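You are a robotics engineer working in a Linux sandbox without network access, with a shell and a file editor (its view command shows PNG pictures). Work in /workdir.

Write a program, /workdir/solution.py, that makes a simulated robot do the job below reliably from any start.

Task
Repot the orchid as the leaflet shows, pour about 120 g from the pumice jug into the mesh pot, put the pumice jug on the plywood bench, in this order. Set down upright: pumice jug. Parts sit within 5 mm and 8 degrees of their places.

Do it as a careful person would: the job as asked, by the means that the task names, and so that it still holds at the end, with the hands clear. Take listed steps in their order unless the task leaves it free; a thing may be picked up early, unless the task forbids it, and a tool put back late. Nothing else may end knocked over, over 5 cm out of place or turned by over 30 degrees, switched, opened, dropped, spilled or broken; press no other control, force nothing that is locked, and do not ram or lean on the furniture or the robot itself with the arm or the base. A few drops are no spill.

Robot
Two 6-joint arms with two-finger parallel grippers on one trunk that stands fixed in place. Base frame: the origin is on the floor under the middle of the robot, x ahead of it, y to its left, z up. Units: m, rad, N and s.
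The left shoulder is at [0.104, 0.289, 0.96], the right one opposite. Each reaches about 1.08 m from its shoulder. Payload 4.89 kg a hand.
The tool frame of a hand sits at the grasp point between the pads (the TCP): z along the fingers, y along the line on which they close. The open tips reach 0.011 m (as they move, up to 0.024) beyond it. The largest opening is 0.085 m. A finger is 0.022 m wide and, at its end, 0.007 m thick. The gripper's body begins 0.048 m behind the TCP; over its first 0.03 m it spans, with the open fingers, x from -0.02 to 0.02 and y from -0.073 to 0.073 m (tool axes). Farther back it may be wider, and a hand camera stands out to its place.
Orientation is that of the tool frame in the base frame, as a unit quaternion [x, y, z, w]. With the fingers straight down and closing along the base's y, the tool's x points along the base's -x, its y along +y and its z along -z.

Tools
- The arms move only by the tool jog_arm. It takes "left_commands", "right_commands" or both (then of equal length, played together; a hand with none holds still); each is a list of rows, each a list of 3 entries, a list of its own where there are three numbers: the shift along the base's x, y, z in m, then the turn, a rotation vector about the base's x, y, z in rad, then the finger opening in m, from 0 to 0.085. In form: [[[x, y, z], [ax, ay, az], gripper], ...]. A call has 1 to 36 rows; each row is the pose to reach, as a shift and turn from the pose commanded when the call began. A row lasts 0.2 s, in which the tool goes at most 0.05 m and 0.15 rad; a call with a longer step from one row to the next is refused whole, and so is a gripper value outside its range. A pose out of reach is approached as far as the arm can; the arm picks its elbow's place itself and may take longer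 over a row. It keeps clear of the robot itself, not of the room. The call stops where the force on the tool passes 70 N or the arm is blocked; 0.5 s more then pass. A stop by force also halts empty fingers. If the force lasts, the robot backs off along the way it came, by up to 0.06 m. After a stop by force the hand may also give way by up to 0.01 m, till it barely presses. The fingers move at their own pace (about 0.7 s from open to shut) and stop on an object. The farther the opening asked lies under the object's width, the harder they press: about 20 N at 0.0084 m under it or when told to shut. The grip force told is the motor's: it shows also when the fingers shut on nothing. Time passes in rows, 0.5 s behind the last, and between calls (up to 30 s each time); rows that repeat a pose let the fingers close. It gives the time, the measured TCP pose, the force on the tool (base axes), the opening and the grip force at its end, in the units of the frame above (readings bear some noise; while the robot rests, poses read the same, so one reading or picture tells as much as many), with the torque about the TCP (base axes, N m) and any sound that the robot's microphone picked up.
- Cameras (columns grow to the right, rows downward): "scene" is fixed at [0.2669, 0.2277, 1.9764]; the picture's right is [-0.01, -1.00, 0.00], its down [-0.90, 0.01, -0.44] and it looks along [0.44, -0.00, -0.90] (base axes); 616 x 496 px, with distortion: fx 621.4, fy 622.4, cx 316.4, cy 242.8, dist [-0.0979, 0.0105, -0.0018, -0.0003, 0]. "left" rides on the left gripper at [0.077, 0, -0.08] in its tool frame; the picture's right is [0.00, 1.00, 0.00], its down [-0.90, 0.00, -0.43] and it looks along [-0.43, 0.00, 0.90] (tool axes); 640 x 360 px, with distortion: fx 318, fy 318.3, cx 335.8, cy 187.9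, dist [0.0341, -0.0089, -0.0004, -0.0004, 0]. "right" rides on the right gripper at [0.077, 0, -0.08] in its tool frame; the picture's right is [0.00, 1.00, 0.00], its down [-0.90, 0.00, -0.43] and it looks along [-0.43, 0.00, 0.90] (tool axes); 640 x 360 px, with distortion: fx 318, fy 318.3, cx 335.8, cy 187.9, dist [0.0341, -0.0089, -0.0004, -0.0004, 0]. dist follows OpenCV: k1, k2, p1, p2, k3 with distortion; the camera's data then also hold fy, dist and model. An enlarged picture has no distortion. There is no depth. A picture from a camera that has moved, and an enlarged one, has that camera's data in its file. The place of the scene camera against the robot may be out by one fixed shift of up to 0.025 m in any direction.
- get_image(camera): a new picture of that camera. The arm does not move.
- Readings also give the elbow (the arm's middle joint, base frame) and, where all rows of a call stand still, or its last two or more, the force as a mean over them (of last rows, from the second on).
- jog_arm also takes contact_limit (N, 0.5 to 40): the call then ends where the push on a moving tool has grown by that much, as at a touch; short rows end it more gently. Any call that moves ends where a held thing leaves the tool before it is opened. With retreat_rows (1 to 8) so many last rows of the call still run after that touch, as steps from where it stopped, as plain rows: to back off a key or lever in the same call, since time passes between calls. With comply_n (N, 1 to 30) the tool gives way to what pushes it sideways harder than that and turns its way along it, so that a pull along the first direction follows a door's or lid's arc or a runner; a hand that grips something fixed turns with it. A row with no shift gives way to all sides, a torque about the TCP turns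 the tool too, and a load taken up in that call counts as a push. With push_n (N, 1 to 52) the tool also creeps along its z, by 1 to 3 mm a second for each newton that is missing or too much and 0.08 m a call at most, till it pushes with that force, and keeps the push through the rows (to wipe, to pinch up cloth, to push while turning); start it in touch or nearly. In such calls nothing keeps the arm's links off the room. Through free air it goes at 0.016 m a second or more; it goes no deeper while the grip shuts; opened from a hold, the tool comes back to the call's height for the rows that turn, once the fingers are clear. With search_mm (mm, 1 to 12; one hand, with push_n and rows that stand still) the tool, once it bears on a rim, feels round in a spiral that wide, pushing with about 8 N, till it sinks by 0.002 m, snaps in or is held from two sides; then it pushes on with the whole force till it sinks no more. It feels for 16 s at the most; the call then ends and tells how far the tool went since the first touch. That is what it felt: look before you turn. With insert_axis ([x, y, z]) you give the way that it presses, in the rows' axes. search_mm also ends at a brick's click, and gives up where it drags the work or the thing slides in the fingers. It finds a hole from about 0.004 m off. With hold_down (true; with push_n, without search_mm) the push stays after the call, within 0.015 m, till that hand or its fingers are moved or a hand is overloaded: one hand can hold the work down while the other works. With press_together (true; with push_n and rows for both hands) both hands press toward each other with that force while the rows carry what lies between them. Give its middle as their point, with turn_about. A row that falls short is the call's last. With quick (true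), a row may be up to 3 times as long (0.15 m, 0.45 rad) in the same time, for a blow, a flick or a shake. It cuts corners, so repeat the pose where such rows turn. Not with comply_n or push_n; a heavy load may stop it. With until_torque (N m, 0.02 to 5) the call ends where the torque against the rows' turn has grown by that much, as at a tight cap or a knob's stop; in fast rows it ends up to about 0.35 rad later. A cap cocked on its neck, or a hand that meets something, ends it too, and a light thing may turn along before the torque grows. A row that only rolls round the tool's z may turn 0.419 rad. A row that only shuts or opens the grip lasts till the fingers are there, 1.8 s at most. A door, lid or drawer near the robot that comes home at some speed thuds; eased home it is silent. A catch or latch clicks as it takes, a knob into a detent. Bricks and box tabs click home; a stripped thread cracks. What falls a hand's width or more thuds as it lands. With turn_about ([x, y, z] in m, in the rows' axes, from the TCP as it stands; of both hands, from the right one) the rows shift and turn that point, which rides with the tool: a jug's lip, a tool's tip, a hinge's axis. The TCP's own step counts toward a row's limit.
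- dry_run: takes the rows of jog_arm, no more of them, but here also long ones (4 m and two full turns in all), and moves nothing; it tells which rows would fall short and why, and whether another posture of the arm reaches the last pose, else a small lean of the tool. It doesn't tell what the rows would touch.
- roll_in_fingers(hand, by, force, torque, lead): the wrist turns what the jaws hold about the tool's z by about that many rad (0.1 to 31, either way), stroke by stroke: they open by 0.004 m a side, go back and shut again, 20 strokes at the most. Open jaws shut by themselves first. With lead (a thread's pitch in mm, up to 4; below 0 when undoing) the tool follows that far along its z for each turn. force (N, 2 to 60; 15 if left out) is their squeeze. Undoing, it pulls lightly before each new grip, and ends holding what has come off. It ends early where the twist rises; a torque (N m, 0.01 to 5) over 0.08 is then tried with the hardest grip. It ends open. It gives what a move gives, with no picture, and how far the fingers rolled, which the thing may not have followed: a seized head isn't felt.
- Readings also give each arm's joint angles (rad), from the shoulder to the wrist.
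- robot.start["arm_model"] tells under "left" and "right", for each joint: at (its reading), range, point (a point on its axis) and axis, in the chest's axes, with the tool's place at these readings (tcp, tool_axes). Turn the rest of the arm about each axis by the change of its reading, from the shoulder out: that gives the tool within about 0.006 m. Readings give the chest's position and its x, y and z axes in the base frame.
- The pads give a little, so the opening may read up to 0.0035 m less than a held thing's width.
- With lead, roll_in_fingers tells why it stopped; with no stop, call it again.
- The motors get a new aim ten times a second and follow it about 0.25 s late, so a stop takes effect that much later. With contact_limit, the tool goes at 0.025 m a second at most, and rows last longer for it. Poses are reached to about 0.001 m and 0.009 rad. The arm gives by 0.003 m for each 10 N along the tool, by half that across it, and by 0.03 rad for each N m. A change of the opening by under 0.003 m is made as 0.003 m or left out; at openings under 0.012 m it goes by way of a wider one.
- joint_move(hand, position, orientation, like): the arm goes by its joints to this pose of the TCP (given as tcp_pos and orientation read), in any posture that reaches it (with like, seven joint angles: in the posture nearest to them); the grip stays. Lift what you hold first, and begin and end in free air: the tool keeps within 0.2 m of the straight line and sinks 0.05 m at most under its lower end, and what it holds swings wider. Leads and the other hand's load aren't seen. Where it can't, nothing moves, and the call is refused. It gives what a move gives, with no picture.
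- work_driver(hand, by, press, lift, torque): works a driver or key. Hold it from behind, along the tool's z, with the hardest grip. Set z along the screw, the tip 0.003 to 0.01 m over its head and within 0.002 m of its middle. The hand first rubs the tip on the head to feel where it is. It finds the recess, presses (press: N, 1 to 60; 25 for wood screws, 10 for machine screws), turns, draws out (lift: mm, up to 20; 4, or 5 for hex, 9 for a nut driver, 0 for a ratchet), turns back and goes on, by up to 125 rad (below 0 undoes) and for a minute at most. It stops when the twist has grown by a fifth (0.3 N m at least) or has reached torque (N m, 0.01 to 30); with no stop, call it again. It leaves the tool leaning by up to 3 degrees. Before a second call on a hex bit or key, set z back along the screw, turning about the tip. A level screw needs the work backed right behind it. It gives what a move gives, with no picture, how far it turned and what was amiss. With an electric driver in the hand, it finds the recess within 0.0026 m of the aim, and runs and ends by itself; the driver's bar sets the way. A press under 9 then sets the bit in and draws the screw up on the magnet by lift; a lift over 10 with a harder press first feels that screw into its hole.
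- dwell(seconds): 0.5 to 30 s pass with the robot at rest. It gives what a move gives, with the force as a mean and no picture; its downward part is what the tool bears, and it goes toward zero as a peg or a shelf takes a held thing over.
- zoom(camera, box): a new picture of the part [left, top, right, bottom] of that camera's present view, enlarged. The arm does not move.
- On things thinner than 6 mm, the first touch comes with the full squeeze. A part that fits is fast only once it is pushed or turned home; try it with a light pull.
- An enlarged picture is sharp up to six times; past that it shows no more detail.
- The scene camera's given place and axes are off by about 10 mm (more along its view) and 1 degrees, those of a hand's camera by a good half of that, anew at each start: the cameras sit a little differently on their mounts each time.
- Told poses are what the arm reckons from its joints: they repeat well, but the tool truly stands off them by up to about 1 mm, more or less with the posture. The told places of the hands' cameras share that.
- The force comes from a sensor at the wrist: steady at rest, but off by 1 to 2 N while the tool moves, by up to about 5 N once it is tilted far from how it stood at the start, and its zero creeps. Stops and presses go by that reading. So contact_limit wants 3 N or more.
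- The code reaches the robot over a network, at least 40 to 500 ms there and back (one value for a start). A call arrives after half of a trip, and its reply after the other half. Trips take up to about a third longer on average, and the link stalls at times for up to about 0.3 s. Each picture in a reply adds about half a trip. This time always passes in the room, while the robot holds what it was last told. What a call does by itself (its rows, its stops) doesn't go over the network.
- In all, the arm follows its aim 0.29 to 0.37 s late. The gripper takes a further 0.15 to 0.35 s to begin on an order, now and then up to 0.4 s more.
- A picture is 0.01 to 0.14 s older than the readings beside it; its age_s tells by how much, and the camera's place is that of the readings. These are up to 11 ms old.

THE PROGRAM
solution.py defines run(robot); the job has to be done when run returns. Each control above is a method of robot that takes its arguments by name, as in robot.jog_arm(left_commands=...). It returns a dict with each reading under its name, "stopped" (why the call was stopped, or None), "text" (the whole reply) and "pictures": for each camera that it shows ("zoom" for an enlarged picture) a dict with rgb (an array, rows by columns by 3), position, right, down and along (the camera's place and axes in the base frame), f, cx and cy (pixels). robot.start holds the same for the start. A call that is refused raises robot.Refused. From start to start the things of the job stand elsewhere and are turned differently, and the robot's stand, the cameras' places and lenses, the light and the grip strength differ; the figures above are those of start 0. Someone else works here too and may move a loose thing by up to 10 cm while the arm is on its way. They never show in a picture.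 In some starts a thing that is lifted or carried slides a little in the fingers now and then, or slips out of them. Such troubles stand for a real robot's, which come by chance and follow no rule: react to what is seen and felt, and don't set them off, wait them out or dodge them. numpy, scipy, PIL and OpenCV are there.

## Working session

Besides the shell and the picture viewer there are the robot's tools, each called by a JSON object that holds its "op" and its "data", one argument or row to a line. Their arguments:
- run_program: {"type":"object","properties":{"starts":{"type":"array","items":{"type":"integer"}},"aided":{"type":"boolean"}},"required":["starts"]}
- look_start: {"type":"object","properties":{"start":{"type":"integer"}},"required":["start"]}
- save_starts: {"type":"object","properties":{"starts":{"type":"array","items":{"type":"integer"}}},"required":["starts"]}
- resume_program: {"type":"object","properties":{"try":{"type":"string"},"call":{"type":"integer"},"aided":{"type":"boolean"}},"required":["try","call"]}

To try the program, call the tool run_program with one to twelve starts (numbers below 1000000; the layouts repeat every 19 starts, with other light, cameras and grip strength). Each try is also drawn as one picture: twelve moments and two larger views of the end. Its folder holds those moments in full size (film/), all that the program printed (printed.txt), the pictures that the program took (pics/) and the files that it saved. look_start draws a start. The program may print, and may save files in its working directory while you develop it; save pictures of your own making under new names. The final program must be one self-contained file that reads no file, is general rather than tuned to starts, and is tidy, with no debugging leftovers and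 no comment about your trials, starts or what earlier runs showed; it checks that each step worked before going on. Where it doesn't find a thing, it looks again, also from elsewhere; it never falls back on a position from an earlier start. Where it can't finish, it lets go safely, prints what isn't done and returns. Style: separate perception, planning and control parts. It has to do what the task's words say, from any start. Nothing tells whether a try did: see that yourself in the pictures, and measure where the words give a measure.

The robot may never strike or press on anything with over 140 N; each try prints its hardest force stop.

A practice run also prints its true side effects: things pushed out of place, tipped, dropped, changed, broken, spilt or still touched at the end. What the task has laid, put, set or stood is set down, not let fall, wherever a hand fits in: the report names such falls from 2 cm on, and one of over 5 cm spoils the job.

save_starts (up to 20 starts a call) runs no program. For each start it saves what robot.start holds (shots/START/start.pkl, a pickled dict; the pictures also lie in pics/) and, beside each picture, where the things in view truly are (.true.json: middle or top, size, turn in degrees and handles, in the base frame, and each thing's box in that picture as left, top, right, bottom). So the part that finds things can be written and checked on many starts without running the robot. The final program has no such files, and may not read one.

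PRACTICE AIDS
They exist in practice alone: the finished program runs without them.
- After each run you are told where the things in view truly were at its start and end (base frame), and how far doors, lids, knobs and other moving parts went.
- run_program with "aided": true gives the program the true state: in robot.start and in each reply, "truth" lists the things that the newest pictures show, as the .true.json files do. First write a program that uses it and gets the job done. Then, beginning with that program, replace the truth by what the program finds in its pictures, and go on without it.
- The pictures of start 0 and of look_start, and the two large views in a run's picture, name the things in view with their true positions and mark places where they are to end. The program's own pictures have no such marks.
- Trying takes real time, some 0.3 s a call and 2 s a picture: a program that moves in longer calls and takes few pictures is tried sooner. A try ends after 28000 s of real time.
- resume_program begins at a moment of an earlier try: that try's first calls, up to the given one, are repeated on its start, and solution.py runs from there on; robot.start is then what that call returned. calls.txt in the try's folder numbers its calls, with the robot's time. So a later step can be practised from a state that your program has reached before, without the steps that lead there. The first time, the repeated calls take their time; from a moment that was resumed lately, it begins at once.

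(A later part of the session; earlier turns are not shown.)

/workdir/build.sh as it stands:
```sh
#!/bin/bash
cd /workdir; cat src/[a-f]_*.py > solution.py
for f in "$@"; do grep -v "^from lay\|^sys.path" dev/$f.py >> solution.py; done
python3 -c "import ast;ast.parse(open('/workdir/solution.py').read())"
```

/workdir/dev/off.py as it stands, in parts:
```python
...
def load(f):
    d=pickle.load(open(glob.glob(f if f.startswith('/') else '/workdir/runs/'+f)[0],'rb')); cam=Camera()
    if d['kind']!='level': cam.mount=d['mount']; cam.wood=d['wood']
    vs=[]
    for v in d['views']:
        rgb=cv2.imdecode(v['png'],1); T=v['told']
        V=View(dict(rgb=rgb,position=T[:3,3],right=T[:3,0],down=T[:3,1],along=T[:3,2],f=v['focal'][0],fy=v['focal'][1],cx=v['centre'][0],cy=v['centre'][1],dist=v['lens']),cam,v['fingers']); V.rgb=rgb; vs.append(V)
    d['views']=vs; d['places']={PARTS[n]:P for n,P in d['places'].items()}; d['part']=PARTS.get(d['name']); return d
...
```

{"op": "run_program", "data": {
  "starts": [308,309,310,311,312,313,314,315,316,317]
}}

```text
start 308: the program ran to its end; ended at 1004 s after 333 calls; force stops 0; side effects: none; picture: runs/091_start308/film.png
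truly, at the start (base frame, m): pot riser middle [0.561, 0.068, 0.75], turned 163.0 degrees; mesh pot middle [0.761, 0.061, 0.793], turned -107.0 degrees; air cone middle [0.6, 0.194, 0.764], turned -157.0 degrees; potbound orchid middle [0.767, 0.494, 0.869], turned -96.0 degrees; green cane middle [0.588, 0.448, 0.846], turned -90.0 degrees; water level gauge middle [0.585, 0.401, 0.791], turned -90.0 degrees; yellow name tag middle [0.586, 0.351, 0.791], turned -90.0 degrees; pumice jug middle [0.575, -0.068, 0.803], turned 173.0 degrees; plywood bench top [0.81, -0.079, 0.74], turned -90.0 degrees; green riser middle [0.6, -0.206, 0.807], turned -90.0 degrees; red riser middle [0.6, -0.154, 0.784], turned -90.0 degrees; blue riser middle [0.6, -0.258, 0.799], turned -90.0 degrees
truly, at the end (base frame, m): mesh pot middle [0.73, 0.261, 0.821], turned -90.0 degrees; potbound orchid middle [0.731, 0.263, 0.902], turned -90.0 degrees; green cane middle [0.779, 0.259, 0.932], turned -94.0 degrees; water level gauge middle [0.709, 0.22, 0.877], turned -90.0 degrees; yellow name tag middle [0.708, 0.302, 0.887], turned -152.0 degrees; pumice jug middle [0.59, -0.023, 0.803], turned 160.0 degrees; plywood bench top [0.81, -0.079, 0.74], turned -90.0 degrees; yellow riser middle [0.6, -0.31, 0.792], turned -90.0 degrees; pressure gauge middle [0.6, -0.362, 0.771], turned -90.0 degrees; blue riser middle [0.6, -0.258, 0.799], turned -90.0 degrees; green riser middle [0.6, -0.206, 0.807], turned -90.0 degrees
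While placing the name tag: the name tag is not in the hand.
Done; about 116 g were poured.

start 309: the program ran to its end; ended at 1050 s after 305 calls; force stops 0; side effects: none; picture: runs/091_start309/film.png
truly, at the start (base frame, m): pot riser middle [0.55, -0.034, 0.75], turned 100.0 degrees; mesh pot middle [0.784, -0.008, 0.793], turned -177.0 degrees; air cone middle [0.647, 0.148, 0.764], turned -56.0 degrees; potbound orchid middle [0.736, 0.339, 0.869], turned -72.0 degrees; green cane middle [0.638, 0.348, 0.846], turned -90.0 degrees; water level gauge middle [0.635, 0.301, 0.791], turned -90.0 degrees; yellow name tag middle [0.636, 0.251, 0.791], turned -90.0 degrees; pumice jug middle [0.735, -0.147, 0.803], turned 6.0 degrees; plywood bench top [0.86, -0.179, 0.74], turned -90.0 degrees; green riser middle [0.65, -0.306, 0.807], turned -90.0 degrees; red riser middle [0.65, -0.254, 0.784], turned -90.0 degrees; blue riser middle [0.65, -0.358, 0.799], turned -90.0 degrees
truly, at the end (base frame, m): mesh pot middle [0.779, 0.16, 0.821], turned -91.0 degrees; potbound orchid middle [0.781, 0.166, 0.902], turned -90.0 degrees; green cane middle [0.826, 0.159, 0.932], turned -92.0 degrees; water level gauge middle [0.758, 0.12, 0.877], turned -90.0 degrees; yellow name tag middle [0.758, 0.202, 0.887], turned -153.0 degrees; pumice jug middle [0.614, -0.095, 0.803], turned 156.0 degrees; plywood bench top [0.86, -0.179, 0.74], turned -90.0 degrees; blue riser middle [0.65, -0.358, 0.799], turned -90.0 degrees; yellow riser middle [0.65, -0.41, 0.792], turned -90.0 degrees; green riser middle [0.65, -0.306, 0.807], turned -90.0 degrees; pressure gauge middle [0.65, -0.462, 0.771], turned -90.0 degrees; red riser middle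 [0.65, -0.254, 0.784], turned -90.0 degrees
Done; about 119 g were poured.

start 310: the program ran to its end; ended at 1199 s after 351 calls; force stops 0; side effects: none; picture: runs/091_start310/film.png
truly, at the start (base frame, m): pot riser middle [0.664, 0.198, 0.75], turned 101.0 degrees; mesh pot middle [0.931, -0.049, 0.793], turned -73.0 degrees; air cone middle [0.701, 0.414, 0.764], turned -64.0 degrees; potbound orchid middle [0.902, 0.394, 0.869], turned -125.0 degrees; green cane middle [0.738, 0.349, 0.846], turned -90.0 degrees; water level gauge middle [0.735, 0.301, 0.791], turned -90.0 degrees; yellow name tag middle [0.736, 0.251, 0.791], turned -90.0 degrees; pumice jug middle [0.769, -0.057, 0.803], turned -123.0 degrees; plywood bench top [0.96, -0.179, 0.74], turned -90.0 degrees; green riser middle [0.75, -0.306, 0.807], turned -90.0 degrees; red riser middle [0.75, -0.254, 0.784], turned -90.0 degrees
truly, at the end (base frame, m): pot riser middle [0.88, 0.161, 0.758], turned 90.0 degrees; mesh pot middle [0.879, 0.16, 0.821], turned -90.0 degrees; potbound orchid middle [0.882, 0.164, 0.902], turned -91.0 degrees; green cane middle [0.928, 0.162, 0.932], turned -85.0 degrees; water level gauge middle [0.858, 0.119, 0.877], turned -89.0 degrees; yellow name tag middle [0.858, 0.201, 0.887], turned -152.0 degrees; pumice jug middle [0.686, -0.151, 0.803], turned 157.0 degrees; plywood bench top [0.96, -0.179, 0.74], turned -90.0 degrees; blue riser middle [0.75, -0.358, 0.799], turned -90.0 degrees; yellow riser middle [0.75, -0.41, 0.792], turned -90.0 degrees; green riser middle [0.75, -0.306, 0.807], turned -90.0 degrees; pressure gauge middle [0.75, -0.462, 0.771], turned -90.0 degrees
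Done; about 116 g were poured.

start 311: the program ran to its end; ended at 1152 s after 371 calls; force stops 0; side effects: none; picture: runs/091_start311/film.png
truly, at the start (base frame, m): pot riser middle [0.528, 0.074, 0.75], turned -95.0 degrees; mesh pot middle [0.685, -0.109, 0.793], turned -75.0 degrees; air cone middle [0.626, 0.027, 0.764], turned -89.0 degrees; potbound orchid middle [0.733, 0.371, 0.869], turned -122.0 degrees; green cane middle [0.538, 0.348, 0.846], turned -90.0 degrees; water level gauge middle [0.535, 0.301, 0.791], turned -90.0 degrees; yellow name tag middle [0.536, 0.251, 0.791], turned -90.0 degrees; pumice jug middle [0.454, -0.132, 0.803], turned -119.0 degrees; plywood bench top [0.76, -0.179, 0.74], turned -90.0 degrees; green riser middle [0.55, -0.306, 0.807], turned -90.0 degrees; red riser middle [0.55, -0.254, 0.784], turned -90.0 degrees; blue riser middle [0.55, -0.358, 0.799], turned -90.0 degrees; glazed cover pot middle [0.68, 0.161, 0.798], turned -90.0 degrees
truly, at the end (base frame, m): mesh pot middle [0.679, 0.162, 0.821], turned -90.0 degrees; potbound orchid middle [0.681, 0.166, 0.902], turned -90.0 degrees; green cane middle [0.728, 0.164, 0.932], turned -82.0 degrees; water level gauge middle [0.658, 0.121, 0.877], turned -90.0 degrees; yellow name tag middle [0.657, 0.203, 0.887], turned -152.0 degrees; pumice jug middle [0.493, -0.121, 0.803], turned 138.0 degrees; plywood bench top [0.76, -0.179, 0.74], turned -90.0 degrees; blue riser middle [0.55, -0.358, 0.799], turned -90.0 degrees; yellow riser middle [0.55, -0.41, 0.792], turned -90.0 degrees; green riser middle [0.55, -0.306, 0.807], turned -90.0 degrees; pressure gauge middle [0.55, -0.462, 0.771], turned -90.0 degrees; red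 riser middle [0.55, -0.254, 0.784], turned -90.0 degrees
While pouring the pumice: the arm did not get through (stopped in row 6 (left hand): the held thing left the tool; the commanded pose is now the measured one).
Done; about 119 g were poured.

start 312: the program ran to its end; ended at 1173 s after 320 calls; force stops 0; side effects: none; picture: runs/091_start312/film.png
truly, at the start (base frame, m): pot riser middle [0.501, 0.01, 0.75], turned -35.0 degrees; mesh pot middle [0.708, -0.065, 0.793], turned 175.0 degrees; air cone middle [0.483, 0.226, 0.764], turned -15.0 degrees; potbound orchid middle [0.763, 0.454, 0.869], turned -80.0 degrees; green cane middle [0.538, 0.399, 0.846], turned -90.0 degrees; water level gauge middle [0.535, 0.351, 0.791], turned -90.0 degrees; yellow name tag middle [0.536, 0.301, 0.791], turned -90.0 degrees; pumice jug middle [0.694, 0.069, 0.803], turned -1.0 degrees; plywood bench top [0.76, -0.129, 0.74], turned -90.0 degrees; red riser middle [0.55, -0.204, 0.784], turned -90.0 degrees; green riser middle [0.55, -0.256, 0.807], turned -90.0 degrees; outgrown clear pot middle [0.764, 0.45, 0.776], turned -80.0 degrees; glazed cover pot middle [0.68, 0.211, 0.798], turned -90.0 degrees; blue riser middle [0.55, -0.308, 0.799], turned -90.0 degrees
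truly, at the end (base frame, m): mesh pot middle [0.68, 0.211, 0.821], turned -90.0 degrees; potbound orchid middle [0.683, 0.215, 0.902], turned -91.0 degrees; green cane middle [0.728, 0.21, 0.932], turned -86.0 degrees; water level gauge middle [0.659, 0.171, 0.877], turned -90.0 degrees; yellow name tag middle [0.658, 0.253, 0.887], turned -152.0 degrees; pumice jug middle [0.497, -0.094, 0.803], turned 130.0 degrees; plywood bench top [0.76, -0.129, 0.74], turned -90.0 degrees; yellow riser middle [0.55, -0.36, 0.792], turned -90.0 degrees; blue riser middle [0.55, -0.308, 0.799], turned -90.0 degrees; green riser middle [0.55, -0.256, 0.807], turned -90.0 degrees; glazed cover pot middle [0.68, 0.211, 0.798], turned -90.0 degrees
Done; about 121 g were poured.

start 313: the program ran to its end; ended at 1047 s after 315 calls; force stops 0; side effects: none; picture: runs/091_start313/film.png
truly, at the start (base frame, m): pot riser middle [0.504, 0.096, 0.75], turned -126.0 degrees; mesh pot middle [0.7, -0.133, 0.793], turned 71.0 degrees; air cone middle [0.461, 0.234, 0.764], turned 88.0 degrees; potbound orchid middle [0.724, 0.372, 0.869], turned -97.0 degrees; green cane middle [0.538, 0.349, 0.846], turned -90.0 degrees; water level gauge middle [0.535, 0.301, 0.791], turned -90.0 degrees; yellow name tag middle [0.536, 0.251, 0.791], turned -90.0 degrees; pumice jug middle [0.511, -0.156, 0.803], turned 167.0 degrees; plywood bench top [0.76, -0.179, 0.74], turned -90.0 degrees; red riser middle [0.55, -0.254, 0.784], turned -90.0 degrees; green riser middle [0.55, -0.306, 0.807], turned -90.0 degrees; blue riser middle [0.55, -0.358, 0.799], turned -90.0 degrees; yellow mist nozzle middle [0.68, -0.244, 0.755], turned -90.0 degrees; green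 mist nozzle middle [0.68, -0.299, 0.755], turned -90.0 degrees
truly, at the end (base frame, m): mesh pot middle [0.679, 0.161, 0.821], turned -90.0 degrees; potbound orchid middle [0.682, 0.164, 0.902], turned -89.0 degrees; green cane middle [0.726, 0.162, 0.932], turned -90.0 degrees; water level gauge middle [0.658, 0.121, 0.877], turned -92.0 degrees; yellow name tag middle [0.657, 0.202, 0.887], turned -152.0 degrees; pumice jug middle [0.497, -0.114, 0.803], turned 127.0 degrees; plywood bench top [0.76, -0.179, 0.74], turned -90.0 degrees; blue riser middle [0.55, -0.358, 0.799], turned -90.0 degrees; yellow riser middle [0.55, -0.41, 0.792], turned -90.0 degrees; green riser middle [0.55, -0.306, 0.807], turned -90.0 degrees; red riser middle [0.55, -0.254, 0.784], turned -90.0 degrees; glazed cover pot middle [0.68, 0.161, 0.798], turned -90.0 degrees
Done; about 120 g were poured.

start 314: the program ran to its end; ended at 1077 s after 352 calls; force stops 0; side effects: none; picture: runs/091_start314/film.png
truly, at the start (base frame, m): pot riser middle [0.616, 0.078, 0.75], turned -89.0 degrees; mesh pot middle [0.823, 0.034, 0.793], turned 90.0 degrees; air cone middle [0.548, 0.402, 0.764], turned -74.0 degrees; potbound orchid middle [0.716, 0.42, 0.869], turned -73.0 degrees; green cane middle [0.638, 0.398, 0.846], turned -90.0 degrees; water level gauge middle [0.635, 0.351, 0.791], turned -90.0 degrees; yellow name tag middle [0.636, 0.301, 0.791], turned -90.0 degrees; pumice jug middle [0.627, -0.059, 0.803], turned 73.0 degrees; plywood bench top [0.86, -0.129, 0.74], turned -90.0 degrees
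truly, at the end (base frame, m): mesh pot middle [0.781, 0.21, 0.821], turned -90.0 degrees; potbound orchid middle [0.783, 0.215, 0.902], turned -89.0 degrees; green cane middle [0.83, 0.209, 0.932], turned -97.0 degrees; water level gauge middle [0.76, 0.17, 0.877], turned -90.0 degrees; yellow name tag middle [0.759, 0.255, 0.887], turned -152.0 degrees; pumice jug middle [0.592, -0.097, 0.803], turned 136.0 degrees; plywood bench top [0.86, -0.129, 0.74], turned -90.0 degrees; green riser middle [0.65, -0.256, 0.807], turned -90.0 degrees
Done; about 117 g were poured.

start 315: the program ran to its end; ended at 1092 s after 369 calls; force stops 0; side effects: none; picture: runs/091_start315/film.png
truly, at the start (base frame, m): pot riser middle [0.649, -0.006, 0.75], turned 52.0 degrees; mesh pot middle [0.802, 0.0, 0.793], turned -4.0 degrees; air cone middle [0.617, 0.156, 0.764], turned 55.0 degrees; potbound orchid middle [0.736, 0.392, 0.869], turned -122.0 degrees; green cane middle [0.638, 0.348, 0.846], turned -90.0 degrees; water level gauge middle [0.635, 0.301, 0.791], turned -90.0 degrees; yellow name tag middle [0.636, 0.251, 0.791], turned -90.0 degrees; pumice jug middle [0.618, -0.142, 0.803], turned 177.0 degrees; plywood bench top [0.86, -0.179, 0.74], turned -90.0 degrees; green riser middle [0.65, -0.306, 0.807], turned -90.0 degrees; red riser middle [0.65, -0.254, 0.784], turned -90.0 degrees; blue riser middle [0.65, -0.358, 0.799], turned -90.0 degrees; yellow riser middle [0.65, -0.41, 0.792], turned -90.0 degrees
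truly, at the end (base frame, m): mesh pot middle [0.781, 0.16, 0.821], turned -90.0 degrees; potbound orchid middle [0.782, 0.164, 0.902], turned -90.0 degrees; green cane middle [0.827, 0.16, 0.932], turned -82.0 degrees; water level gauge middle [0.76, 0.12, 0.877], turned -90.0 degrees; yellow name tag middle [0.759, 0.201, 0.887], turned -152.0 degrees; pumice jug middle [0.615, -0.09, 0.803], turned 157.0 degrees; plywood bench top [0.86, -0.179, 0.74], turned -90.0 degrees; blue riser middle [0.65, -0.358, 0.799], turned -90.0 degrees; yellow riser middle [0.65, -0.41, 0.792], turned -90.0 degrees; green riser middle [0.65, -0.306, 0.807], turned -90.0 degrees; pressure gauge middle [0.65, -0.462, 0.771], turned -90.0 degrees; red riser middle [0.65, -0.254, 0.784], turned -90.0 degrees
Done; about 119 g were poured.

start 316: the program ran to its end; ended at 1538 s after 453 calls; force stops 0; side effects: none; picture: runs/091_start316/film.png
truly, at the start (base frame, m): pot riser middle [0.701, 0.028, 0.75], turned -34.0 degrees; mesh pot middle [0.856, -0.014, 0.793], turned -172.0 degrees; air cone middle [0.791, 0.28, 0.764], turned 96.0 degrees; potbound orchid middle [0.964, 0.358, 0.869], turned -88.0 degrees; green cane middle [0.738, 0.348, 0.846], turned -90.0 degrees; water level gauge middle [0.735, 0.301, 0.791], turned -90.0 degrees; yellow name tag middle [0.736, 0.251, 0.791], turned -90.0 degrees; pumice jug middle [0.722, -0.144, 0.803], turned -85.0 degrees; plywood bench top [0.96, -0.179, 0.74], turned -90.0 degrees
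truly, at the end (base frame, m): mesh pot middle [0.883, 0.16, 0.821], turned -90.0 degrees; potbound orchid middle [0.885, 0.165, 0.902], turned -90.0 degrees; green cane middle [0.932, 0.158, 0.932], turned -75.0 degrees; water level gauge middle [0.862, 0.12, 0.877], turned -90.0 degrees; yellow name tag middle [0.862, 0.202, 0.887], turned -152.0 degrees; pumice jug middle [0.685, -0.149, 0.803], turned 158.0 degrees; plywood bench top [0.96, -0.179, 0.74], turned -90.0 degrees; blue riser middle [0.75, -0.358, 0.799], turned -90.0 degrees; yellow riser middle [0.75, -0.41, 0.792], turned -90.0 degrees; green riser middle [0.75, -0.306, 0.807], turned -90.0 degrees; pressure gauge middle [0.75, -0.462, 0.771], turned -90.0 degrees
While placing the orchid: the orchid is not in the hand.
While placing the orchid: there is no way to move the orchid.
While placing the orchid: the orchid does not go into its place.
Done; about 117 g were poured.

start 317: the program ran to its end; ended at 1027 s after 299 calls; force stops 0; side effects: none; picture: runs/091_start317/film.png
truly, at the start (base frame, m): pot riser middle [0.585, 0.079, 0.75], turned -85.0 degrees; mesh pot middle [0.805, -0.102, 0.793], turned 19.0 degrees; air cone middle [0.659, 0.185, 0.764], turned -51.0 degrees; potbound orchid middle [0.836, 0.354, 0.869], turned -75.0 degrees; green cane middle [0.638, 0.348, 0.846], turned -90.0 degrees; water level gauge middle [0.635, 0.301, 0.791], turned -90.0 degrees; yellow name tag middle [0.636, 0.251, 0.791], turned -90.0 degrees; pumice jug middle [0.617, -0.147, 0.803], turned -13.0 degrees; plywood bench top [0.86, -0.179, 0.74], turned -90.0 degrees; green riser middle [0.65, -0.306, 0.807], turned -90.0 degrees; red riser middle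 [0.65, -0.254, 0.784], turned -90.0 degrees; blue riser middle [0.65, -0.358, 0.799], turned -90.0 degrees; yellow riser middle [0.65, -0.41, 0.792], turned -90.0 degrees
truly, at the end (base frame, m): mesh pot middle [0.779, 0.16, 0.821], turned -90.0 degrees; potbound orchid middle [0.781, 0.165, 0.902], turned -89.0 degrees; green cane middle [0.829, 0.161, 0.932], turned -82.0 degrees; water level gauge middle [0.758, 0.12, 0.877], turned -90.0 degrees; yellow name tag middle [0.756, 0.204, 0.887], turned -152.0 degrees; pumice jug middle [0.613, -0.094, 0.803], turned 158.0 degrees; plywood bench top [0.86, -0.179, 0.74], turned -90.0 degrees; blue riser middle [0.65, -0.358, 0.799], turned -90.0 degrees; yellow riser middle [0.65, -0.41, 0.792], turned -90.0 degrees; green riser middle [0.65, -0.306, 0.807], turned -90.0 degrees; red riser middle [0.65, -0.254, 0.784], turned -90.0 degrees
Done; about 120 g were poured.
```

View /workdir/runs/091_start311/film.png

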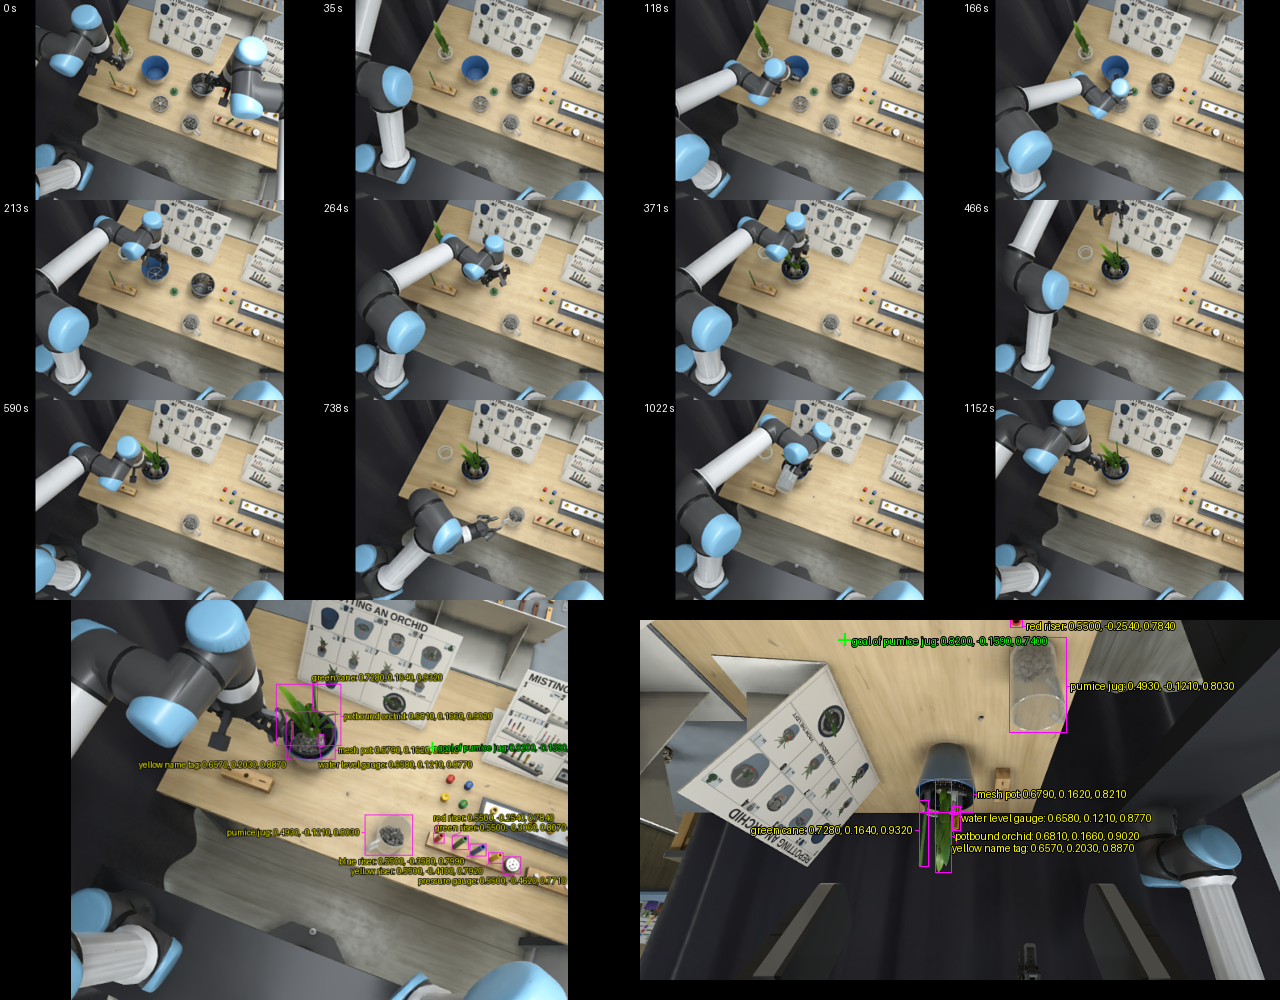

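```bash
cd /workdir/runs/091_start311; ls; cat printed.txt | head; grep -n "left the tool" calls.txt | head; sed -n 1,5p calls.txt | cut -c1-250
```

```text
calls.txt
film
film.png
pics
printed.txt
solution.py
While pouring the pumice: the arm did not get through (stopped in row 6 (left hand): the held thing left the tool; the commanded pose is now the measured one).
Done; about 119 g were poured.
1 5.1 s jog_arm
2 6.7 s jog_arm
3 8.9 s jog_arm
4 9.0 s get_image
5 14.9 s jog_arm
```

```bash
cd /workdir; ls shots | head -30 | tr '\n' ' '; ls shots/0 shots/0/pics; python3 - <<'E'
import json,glob
d=json.load(open(sorted(glob.glob('shots/0/pics/*scene*.true.json'))[0]))
print(type(d))
for t in (d if isinstance(d,list) else d.get('things',d)):
    print(json.dumps(t)[:330])
E
```

```text
0 1 10 11 12 13 14 15 16 162 17 18 2 3 4 5 6 7 8 9 shots/0:
pics
start.pkl

shots/0/pics:
000_left.json
000_left.png
000_left.true.json
000_right.json
000_right.png
000_right.true.json
000_scene.json
000_scene.png
000_scene.true.json
<class 'dict'>
{"name": "pot riser", "centre": [0.803, 0.106, 0.75], "size": [0.094, 0.094, 0.02], "yaw": -85.0, "tilt": 0, "foot_top_z": [0.74, 0.76], "box": [340, 255, 385, 299]}
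{"name": "mesh pot", "centre": [1.034, -0.022, 0.793], "size": [0.126, 0.123, 0.105], "yaw": -64.0, "tilt": 0, "foot_top_z": [0.74, 0.845], "box": [389, 136, 451, 204]}
{"name": "air cone", "centre": [0.72, 0.225, 0.764], "size": [0.048, 0.048, 0.048], "yaw": -78.0, "tilt": 0, "foot_top_z": [0.74, 0.788], "box": [295, 305, 318, 327]}
{"name": "potbound orchid", "centre": [0.818, 0.441, 0.869], "size": [0.168, 0.056, 0.25], "yaw": -89.0, "tilt": 0, "foot_top_z": [0.744, 0.994], "box": [139, 207, 233, 283]}
{"name": "green cane", "centre": [0.738, 0.448, 0.846], "size": [0.007, 0.007, 0.2], "yaw": -90.0, "tilt": 2, "foot_top_z": [0.746, 0.946], "box": [181, 265, 198, 306]}
{"name": "water level gauge", "centre": [0.735, 0.401, 0.791], "size": [0.012, 0.012, 0.091], "yaw": -90.0, "tilt": 0, "foot_top_z": [0.746, 0.837], "box": [213, 291, 224, 307]}
{"name": "yellow name tag", "centre": [0.736, 0.351, 0.791], "size": [0.018, 0.002, 0.09], "yaw": -90.0, "tilt": 1, "foot_top_z": [0.746, 0.836], "box": [237, 291, 250, 304]}
{"name": "pumice jug", "centre": [0.76, -0.043, 0.803], "size": [0.123, 0.084, 0.125], "yaw": 111.0, "tilt": 0, "foot_top_z": [0.74, 0.865], "handles": [[0.741, 0.008, 0.811]], "box": [411, 250, 475, 310]}
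{"name": "plywood bench", "top": [0.96, -0.079, 0.74], "size": [1.428, 0.69], "yaw": -90.0}
```

```bash
cd /workdir; python3 - <<'E'
import json,glob
d=json.load(open(sorted(glob.glob('shots/0/pics/*scene*.true.json'))[0]))
print({k:(v if k!='things' else len(v)) for k,v in d.items()})
E
grep -l -i "goal" -r shots start0 --include=*.json | head -3
```

```text
{'time_s': 0.0, 'things': 9}
```

View /workdir/start0/pics/000_scene.png

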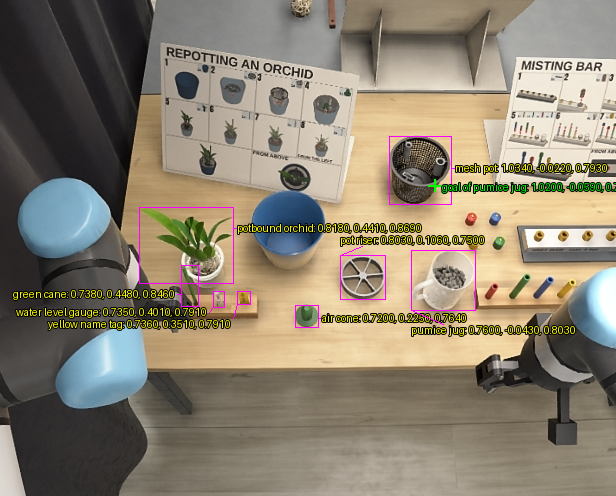

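```bash
cd /workdir/runs; for r in 06 07 08 09; do cat ${r}*_start*/printed.txt 2>/dev/null; done | grep "^While" | sed 's/stopped in row [0-9]* //; s/; the commanded.*//' | sort | uniq -c | sort -rn | head -50; ls -d 0[6-9]*_start* | wc -l; cat /workdir/dev/x_drop.py; cat /workdir/dev/x_tagoff.py
```

```text
     11 While pouring the pumice: the arm did not get through ((left hand): the held thing left the tool
      6 While pouring the pumice: the pumice jug is not to be found.
      5 While placing the orchid: there is no way to move the orchid.
      5 While placing the orchid: the orchid is not to be found.
      4 While placing the riser: the arm did not get through ((left hand): the held thing left the tool
      4 While placing the name tag: the name tag is not in the hand.
      3 While placing the mesh pot: the arm did not get through ((left hand): the held thing left the tool
      3 While placing the gauge: the arm did not get through ((left hand): the held thing left the tool
      2 While pouring the pumice: the arm did not get through ((left hand): the arm was blocked (forearm on something outside)
      2 While placing the riser: the riser is not in the hand.
      2 While placing the orchid: the orchid does not go into its place.
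      2 While placing the orchid: the mesh pot does not sit in its place.
      2 While placing the mesh pot: the mesh pot is not in the hand.
      2 While placing the air cone: the fingers met something on their way to the air cone.
      2 While placing the air cone: the air cone is not in the hand.
      1 While placing the riser: the riser does not go into its place.
      1 While placing the riser: the fingers met something on their way to the riser.
      1 While placing the orchid: the orchid is not in the hand.
      1 While placing the orchid: the fingers met something on their way to the mesh pot.
      1 While placing the orchid: the arm did not get through (it fell short).
      1 While placing the orchid: the arm did not get through ((left hand): the held thing left the tool
      1 While placing the name tag: there is no way to move the name tag.
      1 While placing the name tag: the name tag does not go into its place.
      1 While placing the name tag: the fingers met something on their way to the name tag.
      1 While placing the name tag: the arm did not get through ((left hand): the held thing left the tool
      1 While placing the mesh pot: the mesh pot does not go into its place.
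      1 While placing the cane: the cane is not in the hand.
      1 While placing the cane: the arm did not get through ((left hand): the held thing left the tool
114

DROPS={}
_carry=Hand.carry
def _dropping(h,tool):
    part=h.plan.part
    if part not in DROPS: return _carry(h,tool)
    u=DROPS.pop(part); arm=h.arm; held=h.plan.held
    way=h.bench.space(part).route(arm.aim,tool,arm.width()+0.002,load_points(part,held),spot(held))
    rows=resample([arm.aim,*way[::2],way[-1]],0.04,4.8); k=max(0,min(len(rows)-1,int(u*len(rows)))-2)
    if k>6: arm.play(rows[:k-6]); rows=rows[k-6:]; k=6
    rows=rows[:k+3]; op=[arm.opening]*k+[part.held[1]+0.012]*3
    arm.reading=arm.robot.jog_arm(left_commands=[[(spot(P)-spot(arm.aim)).tolist(),rotvec(arm.aim,P).tolist(),o] for P,o in zip(rows,op)])
    arm.aim=arm.pose(); arm.opening=op[-1]; arm.grip(op[-1]); arm.grip(part.squeeze)
    log('DROPPED',part.name,round(u,2),_fmt(arm.pose()@held)); raise Failed('dropped on purpose')
Hand.carry=_dropping
def _rng(robot): return np.random.default_rng(int(robot.start['pictures']['scene']['rgb'][::7,::7].sum()))
def run(robot):
    job=restored(_Spy(robot)); b,h,a=job.bench,job.hand,job.arm
    true=b.places[MESH].copy()
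    ff=Arm.feel
    def feel(s,*x,**k):
        r=ff(s,*x,**k)
        if h.plan is not None: log('     feel',r,(spot(s.pose())-spot(h.plan.entry[-1]))*1000,np.array(s.reading['left_wrist_force']),s.width(),s.reading['stopped'] and s.reading['stopped'][:50])
        return r
    Arm.feel=feel
    b.look(TAG)
    for off in ((0.0026,0),(-0.0026,0),(0,0.003)):
        good=b.places[MESH].copy()
        b.places[MESH]=at((good@TAG_SLOT)[:3,:3]@[*off,0])@good
        log('OFFSET',off)
        try:
            part=replace(TAG,lift=0.05) if b.in_pot(TAG) else TAG
            h.take(TAG,lambda space:[(part,[(b.seat(TAG),0)])]); h.put()
        except Failed as e:
            log('FAILED',e); break
        b.places[MESH]=good; b.look(TAG)
```

```bash
cd /workdir; cat src/b_kit.py
```

```text
# ======================================================================================
# The kit: shapes of its parts, where they belong and how they can be held
# ======================================================================================

COVER_RIM, COVER_HEIGHT = 0.0745, 0.115
MESH_RIM, MESH_HEIGHT = 0.0662, 0.105
MESH_FACETS = 360 / 14 * np.array([2, 3, 6, 7, 8, 11, 12])     # flats of its wall that are clear of its tubes
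JUG_RIM, JUG_HEIGHT = 0.043, 0.125
HANDLE_CORNER = np.array([0.061, 0, 0.096])
SHIFT_ALLOWED, TURN_ALLOWED = 0.005, 8
GRAMS_TO_POUR, GRAMS_A_METRE = 120, 2470       # the latter: pumice in the jug, by its level
CANE_TUBE = at(0.047 * X)
GAUGE_TUBE = at(0.045 * toward(-118))
TAG_SLOT = at(0.048 * toward(118), 118)
LEAF_FAN = ((0.075, -0.029, 0.029), (0.125, -0.030, 0.030), (0.160, -0.045, 0.042),
            (0.185, -0.074, 0.073), (0.235, -0.082, 0.078), (0.252, -0.086, -0.020))


@dataclass(frozen=True)
class Grasp:
    tool: np.ndarray      # the tool in the thing's frame
    back: np.ndarray      # from there to where the open hand is clear of the thing
    cost: float = 0.0


@dataclass(frozen=True, eq=False)
class Part:
    """A thing and one way to handle it; parts of the same name stand for the same thing."""
    name: str
    surface: np.ndarray
    grasps: tuple = ()
    period: int = 360           # it is the same after a turn by this much
    opening: float = 0.0        # fingers on the way in
    squeeze: float = 0.0        # opening asked for when gripping
    release: float = 0.0        # fingers on the way out
    held: tuple = (0.0, 0.0)    # range of the opening read with the thing in the hand
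    lift: float = 0.03          # way up that frees it where it first stands
    entry: float = 0.03         # way down into its place
    early: float = 0.018        # a touch within this height over its place counts as resting there
    leans: tuple = ((0, 0),)    # how far it may lean at the foot and the top of those ways
    foot: float = 0.0           # height of its foot over the bench where it first stands
    slack: float = np.inf       # least slide in the fingers that the hand's camera can tell
    aim: float = 0.9            # share of the tolerance within which it is set, as long as that succeeds
    flat: bool = False          # it lies so flat that the fingers feel for the bench before they shut

    @property
    def height(self):
        return self.surface[:, 2].max()

    def __eq__(self, other):
        return self.name == other.name

    def __hash__(self):
        return hash(self.name)


def end_for_end(part, pose):
    return pose @ at(part.height * Z) @ turn(X, 180)


def finger_tip(opening):
    """How far the finger tips reach beyond the TCP."""
    return np.sqrt(0.057 ** 2 - (opening / 2 - 0.005) ** 2) - 0.0328


def pinch(tips, yaw, lean, reach=0.024):
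    """Tool with its finger tips at a point, closing across yaw and leaning toward it."""
    return at(tips, yaw) @ turn(Y, lean) @ DOWN @ at(-reach * Z)


def corner_pinch(corner, yaw, lean):
    """As pinch, placed by the pads' leading corner, which is the higher one."""
    return pinch(corner, yaw, lean) @ at(-np.sign(lean) * 0.011 * X)


def rim_pinches(radius, height, slope, depth, azimuths):
    """Grasps with a finger on either side of a pot's wall, leaning along the rim.

    The pads must be square to the wall in the middle of where they touch it, or they turn the pot."""
    grasps = []
    for azimuth, side, lean in product(azimuths, (90, -90), (0, 15, -15, 30, -30, 45, -45, 55, -55)):
        wall = turn(Z, azimuth) @ at([radius, 0, height]) @ turn(Y, slope)
        angle = np.radians(lean)
        tips = (0.008 * abs(np.sin(angle)) - depth) * Z - 0.56 * depth * np.tan(angle) * toward(side)
        grasps.append(Grasp(wall @ pinch(tips, side, lean), wall[:3, 2] * 0.045, abs(lean) / 45))
    return tuple(grasps)


def orchid_surface():
    height, left, right = np.array(LEAF_FAN).T
    rows = [block((np.interp(z, height, left), -0.014, z), (np.interp(z, height, right), 0.02, z),
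                  0.004) for z in np.arange(0.075, 0.253, 0.004)]
    return np.vstack(rows + [lathe((0.022, 0.004), (0.027, 0.015), (0.027, 0.075))])


def handle_surface():
    bends = ((0.042, 0, 0.103), (0.066, 0, 0.102), (0.0745, 0, 0.093), (0.0745, 0, 0.04),
             (0.04, 0, 0.025))
    core = np.vstack([line(a, b, 0.003) for a, b in zip(bends, bends[1:])])
    return np.vstack([core + 0.0055 * side for side in (X, -X, Y, -Y, Z, -Z)])


def along_tool(tool, way, cost=0.0):
    return Grasp(tool, -way * tool[:3, 2], cost)


def side_pinches(depth, heights, leans, azimuths=(0,)):
    """Grasps for a thing that lies with one of the azimuths up; the pads reach by depth past its axis."""
    grasps = []
    for azimuth, (rank, height), lean, side in product(azimuths, enumerate(heights), leans, (1, -1)):
        past = depth + 0.022 * min(0, np.cos(np.radians(lean)))
        tool = turn(Z, azimuth) @ corner_pinch([-past, 0, height], 90 - 90 * side, side * lean)
        grasps.append(Grasp(tool, 0.05 * toward(azimuth), rank / 4 + abs(lean - leans[0]) / 40))
    return tuple(grasps)


def handle_pinch(dip):
    """The finger tips reach to the jug's wall, which then keeps the jug from swinging far between the pads."""
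    slope = np.radians(dip)
    ahead = (0.0197 - 0.011 * abs(np.sin(slope))) / np.cos(slope)
    return along_tool(pinch(HANDLE_CORNER, 180, dip - 90, 0.024 - ahead), 0.045)


COVER = Part("cover pot", np.vstack([lathe((0.05, 0.008), (0.07, 0.115), (COVER_RIM, 0.115)),
                                     lathe((COVER_RIM, 0.115), (0.055, 0), step=0.005)]), period=15)
OLD_POT = Part("old pot", lathe((0.03, 0), (0.038, 0.07), (0.044, 0.072)))
HOLDER = Part("holder", block((-0.02, -0.075, 0), (0.02, 0.075, 0.035)))
RISER = Part(
    "riser", lathe((0.043, 0), (0.043, 0.02), (0.047, 0.02), (0.047, 0)),
    tuple(Grasp(pinch([0.025, 0, 0.012], 180, lean), 0.05 * Z, abs(lean - 13) / 3) for lean in (13, 11, 15)),
    period=60, opening=0.016, release=0.013, held=(0.0015, 0.0045), entry=0.12, slack=0.002)
MESH = Part(
    "mesh pot",
    np.vstack([lathe((0.045, 0), (0.06, 0.105), (MESH_RIM, 0.105), (0.063, 0.098), (0.047, 0))]
              + [lathe((r, 0.105), (r, 0.055), middle=spot(tube))
                 for tube, r in ((CANE_TUBE, 0.0073), (GAUGE_TUBE, 0.01), (TAG_SLOT, 0.01))]),
    rim_pinches(0.0597, MESH_HEIGHT, 9, 0.013, MESH_FACETS),
    opening=0.024, release=0.016, held=(0.002, 0.007), entry=0.105, slack=0.001, aim=0.55)
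CONE = Part(
    "air cone", lathe((0.024, 0), (0.024, 0.004), (0.0115, 0.004), (0.0115, 0.035), (0.004, 0.048)),
    tuple(along_tool(pinch(0.027 * Z, 0, lean, 0.023), 0.06, abs(lean) / 30)
          for lean in (0, 20, -20, 40, -40)),
    period=15, opening=0.032, squeeze=0.012, release=0.027, held=(0.018, 0.026), entry=0.115, slack=0.007)
ORCHID = Part(
    "orchid", orchid_surface(),
    tuple(Grasp(at([0.015, 0, 0.2]) @ turn(Y, lean) @ turn(Z, yaw) @ DOWN, 0.08 * Z, lean / 6)
          for lean in (0, 8, 16) for yaw in (0, 180)),
    opening=0.08, squeeze=0.016, release=0.045, held=(0.022, 0.032), lift=0.105, entry=0.135, early=0.028,
    leans=((0, 0), (0, 5), (0, 9), (2, 11), (4, 13), (6, 15)), slack=0.02, aim=0.55)
CANE = Part(
    "cane", lathe((0.0035, 0), (0.0035, 0.2), (0, 0.2)),
    tuple(Grasp(pinch([-0.006 * np.sin(np.radians(lean)), 0, 0.175], 0, lean), 0.045 * Z,
                abs(lean) / 30) for lean in (0, 10, 20, 30, -10, -20, -30)),
    period=15, opening=0.03, release=0.016, held=(0.004, 0.009), lift=0.045, entry=0.06, early=0.028,
    foot=0.006)
GAUGE = Part(
    "gauge", lathe((0.006, 0), (0.006, 0.091), (0, 0.091)),
    tuple(along_tool(corner_pinch([-past * np.sign(lean), 0, 0.076], 0, lean), 0.045,
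                     abs(abs(lean) - 25) / 30 + 400 * (0.006 - past))
          for lean in (25, 35, -25, -35) for past in (0.006, 0.004)),
    period=15, opening=0.03, squeeze=0.004, release=0.02, held=(0.009, 0.014), lift=0.045, entry=0.06,
    foot=0.006)
TAG = Part(
    "name tag", block((-0.001, -0.009, 0), (0.001, 0.009, 0.09), 0.002),
    tuple(along_tool(corner_pinch(0.077 * Z - 0.002 * Y, side * 90, side * lean), 0.04,
                     abs(lean - 35) / 30) for side in (1, -1) for lean in (25, 35, 45, 55)),
    opening=0.018, release=0.01, held=(0.0008, 0.0035), lift=0.045, entry=0.05, foot=0.006)
JUG = Part(
    "pumice jug",
    np.vstack([lathe((0.039, 0), (JUG_RIM, 0.125), (0.039, 0.125), (0.037, 0.09), (0, 0.09)),
               handle_surface()]),
    rim_pinches(0.0405, JUG_HEIGHT, 1, 0.021, range(45, 316, 45)),
    opening=0.025, release=0.02, held=(0.002, 0.009), lift=0.02, entry=0.02)
JUG_BY_HANDLE = Part(
    "pumice jug", JUG.surface, tuple(handle_pinch(dip) for dip in (20, 15, 10, 5, 0, -5, -10, -15)),
    opening=0.04, release=0.04, held=(0.008, 0.013), entry=0.04, early=0.035)

RODS = (CANE, GAUGE, TAG)
# Further ways to handle things that have fallen over.
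PICKED_UP = {
    CONE: (replace(CONE, grasps=side_pinches(0.007, (0.025,), (54, 62, 45, 85, 105)), opening=0.04),),
    ORCHID: (replace(ORCHID, grasps=side_pinches(0.016, (0.036,), (70, 60, 80, 95), range(0, 360, 20)),
                     squeeze=0.035, release=0.075, held=(0.039, 0.062), lift=0.11, leans=((0, 0),), slack=np.inf),),
    CANE: (replace(CANE, grasps=side_pinches(0.002, (0.11, 0.14, 0.17), (70, 80, 60, 90, 50, 115)),
                   opening=0.022, flat=True),),
    GAUGE: (replace(GAUGE, grasps=side_pinches(0.0045, (0.066, 0.05), (60, 70, 50, 80, 40, 95, 115)), flat=True),),
    TAG: (replace(TAG, grasps=side_pinches(-0.0005, (0.064, 0.05, 0.08, 0.025), (76, 86, 64, 54, 105)), period=180,
                  opening=0.03, squeeze=0.011, release=0.026, held=(0.014, 0.02), flat=True),
          replace(TAG, grasps=side_pinches(0.002, (0.07,), (50, 60, 70, 80), (90,)), period=180))}

# The leaflet's steps: each part, what it goes into, and its place in the frame of that.
SEATS = {RISER: (COVER, at(0.008 * Z, 90)),
         MESH: (COVER, at(0.028 * Z)),
         CONE: (MESH, at(0.004 * Z, -62)),
         ORCHID: (MESH, at(0.004 * Z, -90)),
         CANE: (MESH, CANE_TUBE @ at(0.064 * Z)),
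         GAUGE: (MESH, GAUGE_TUBE @ at(0.064 * Z)),
         TAG: (MESH, TAG_SLOT @ at(0.074 * Z))}
```

```bash
cd /workdir; ./build.sh trace
```

```text
(no output)
```

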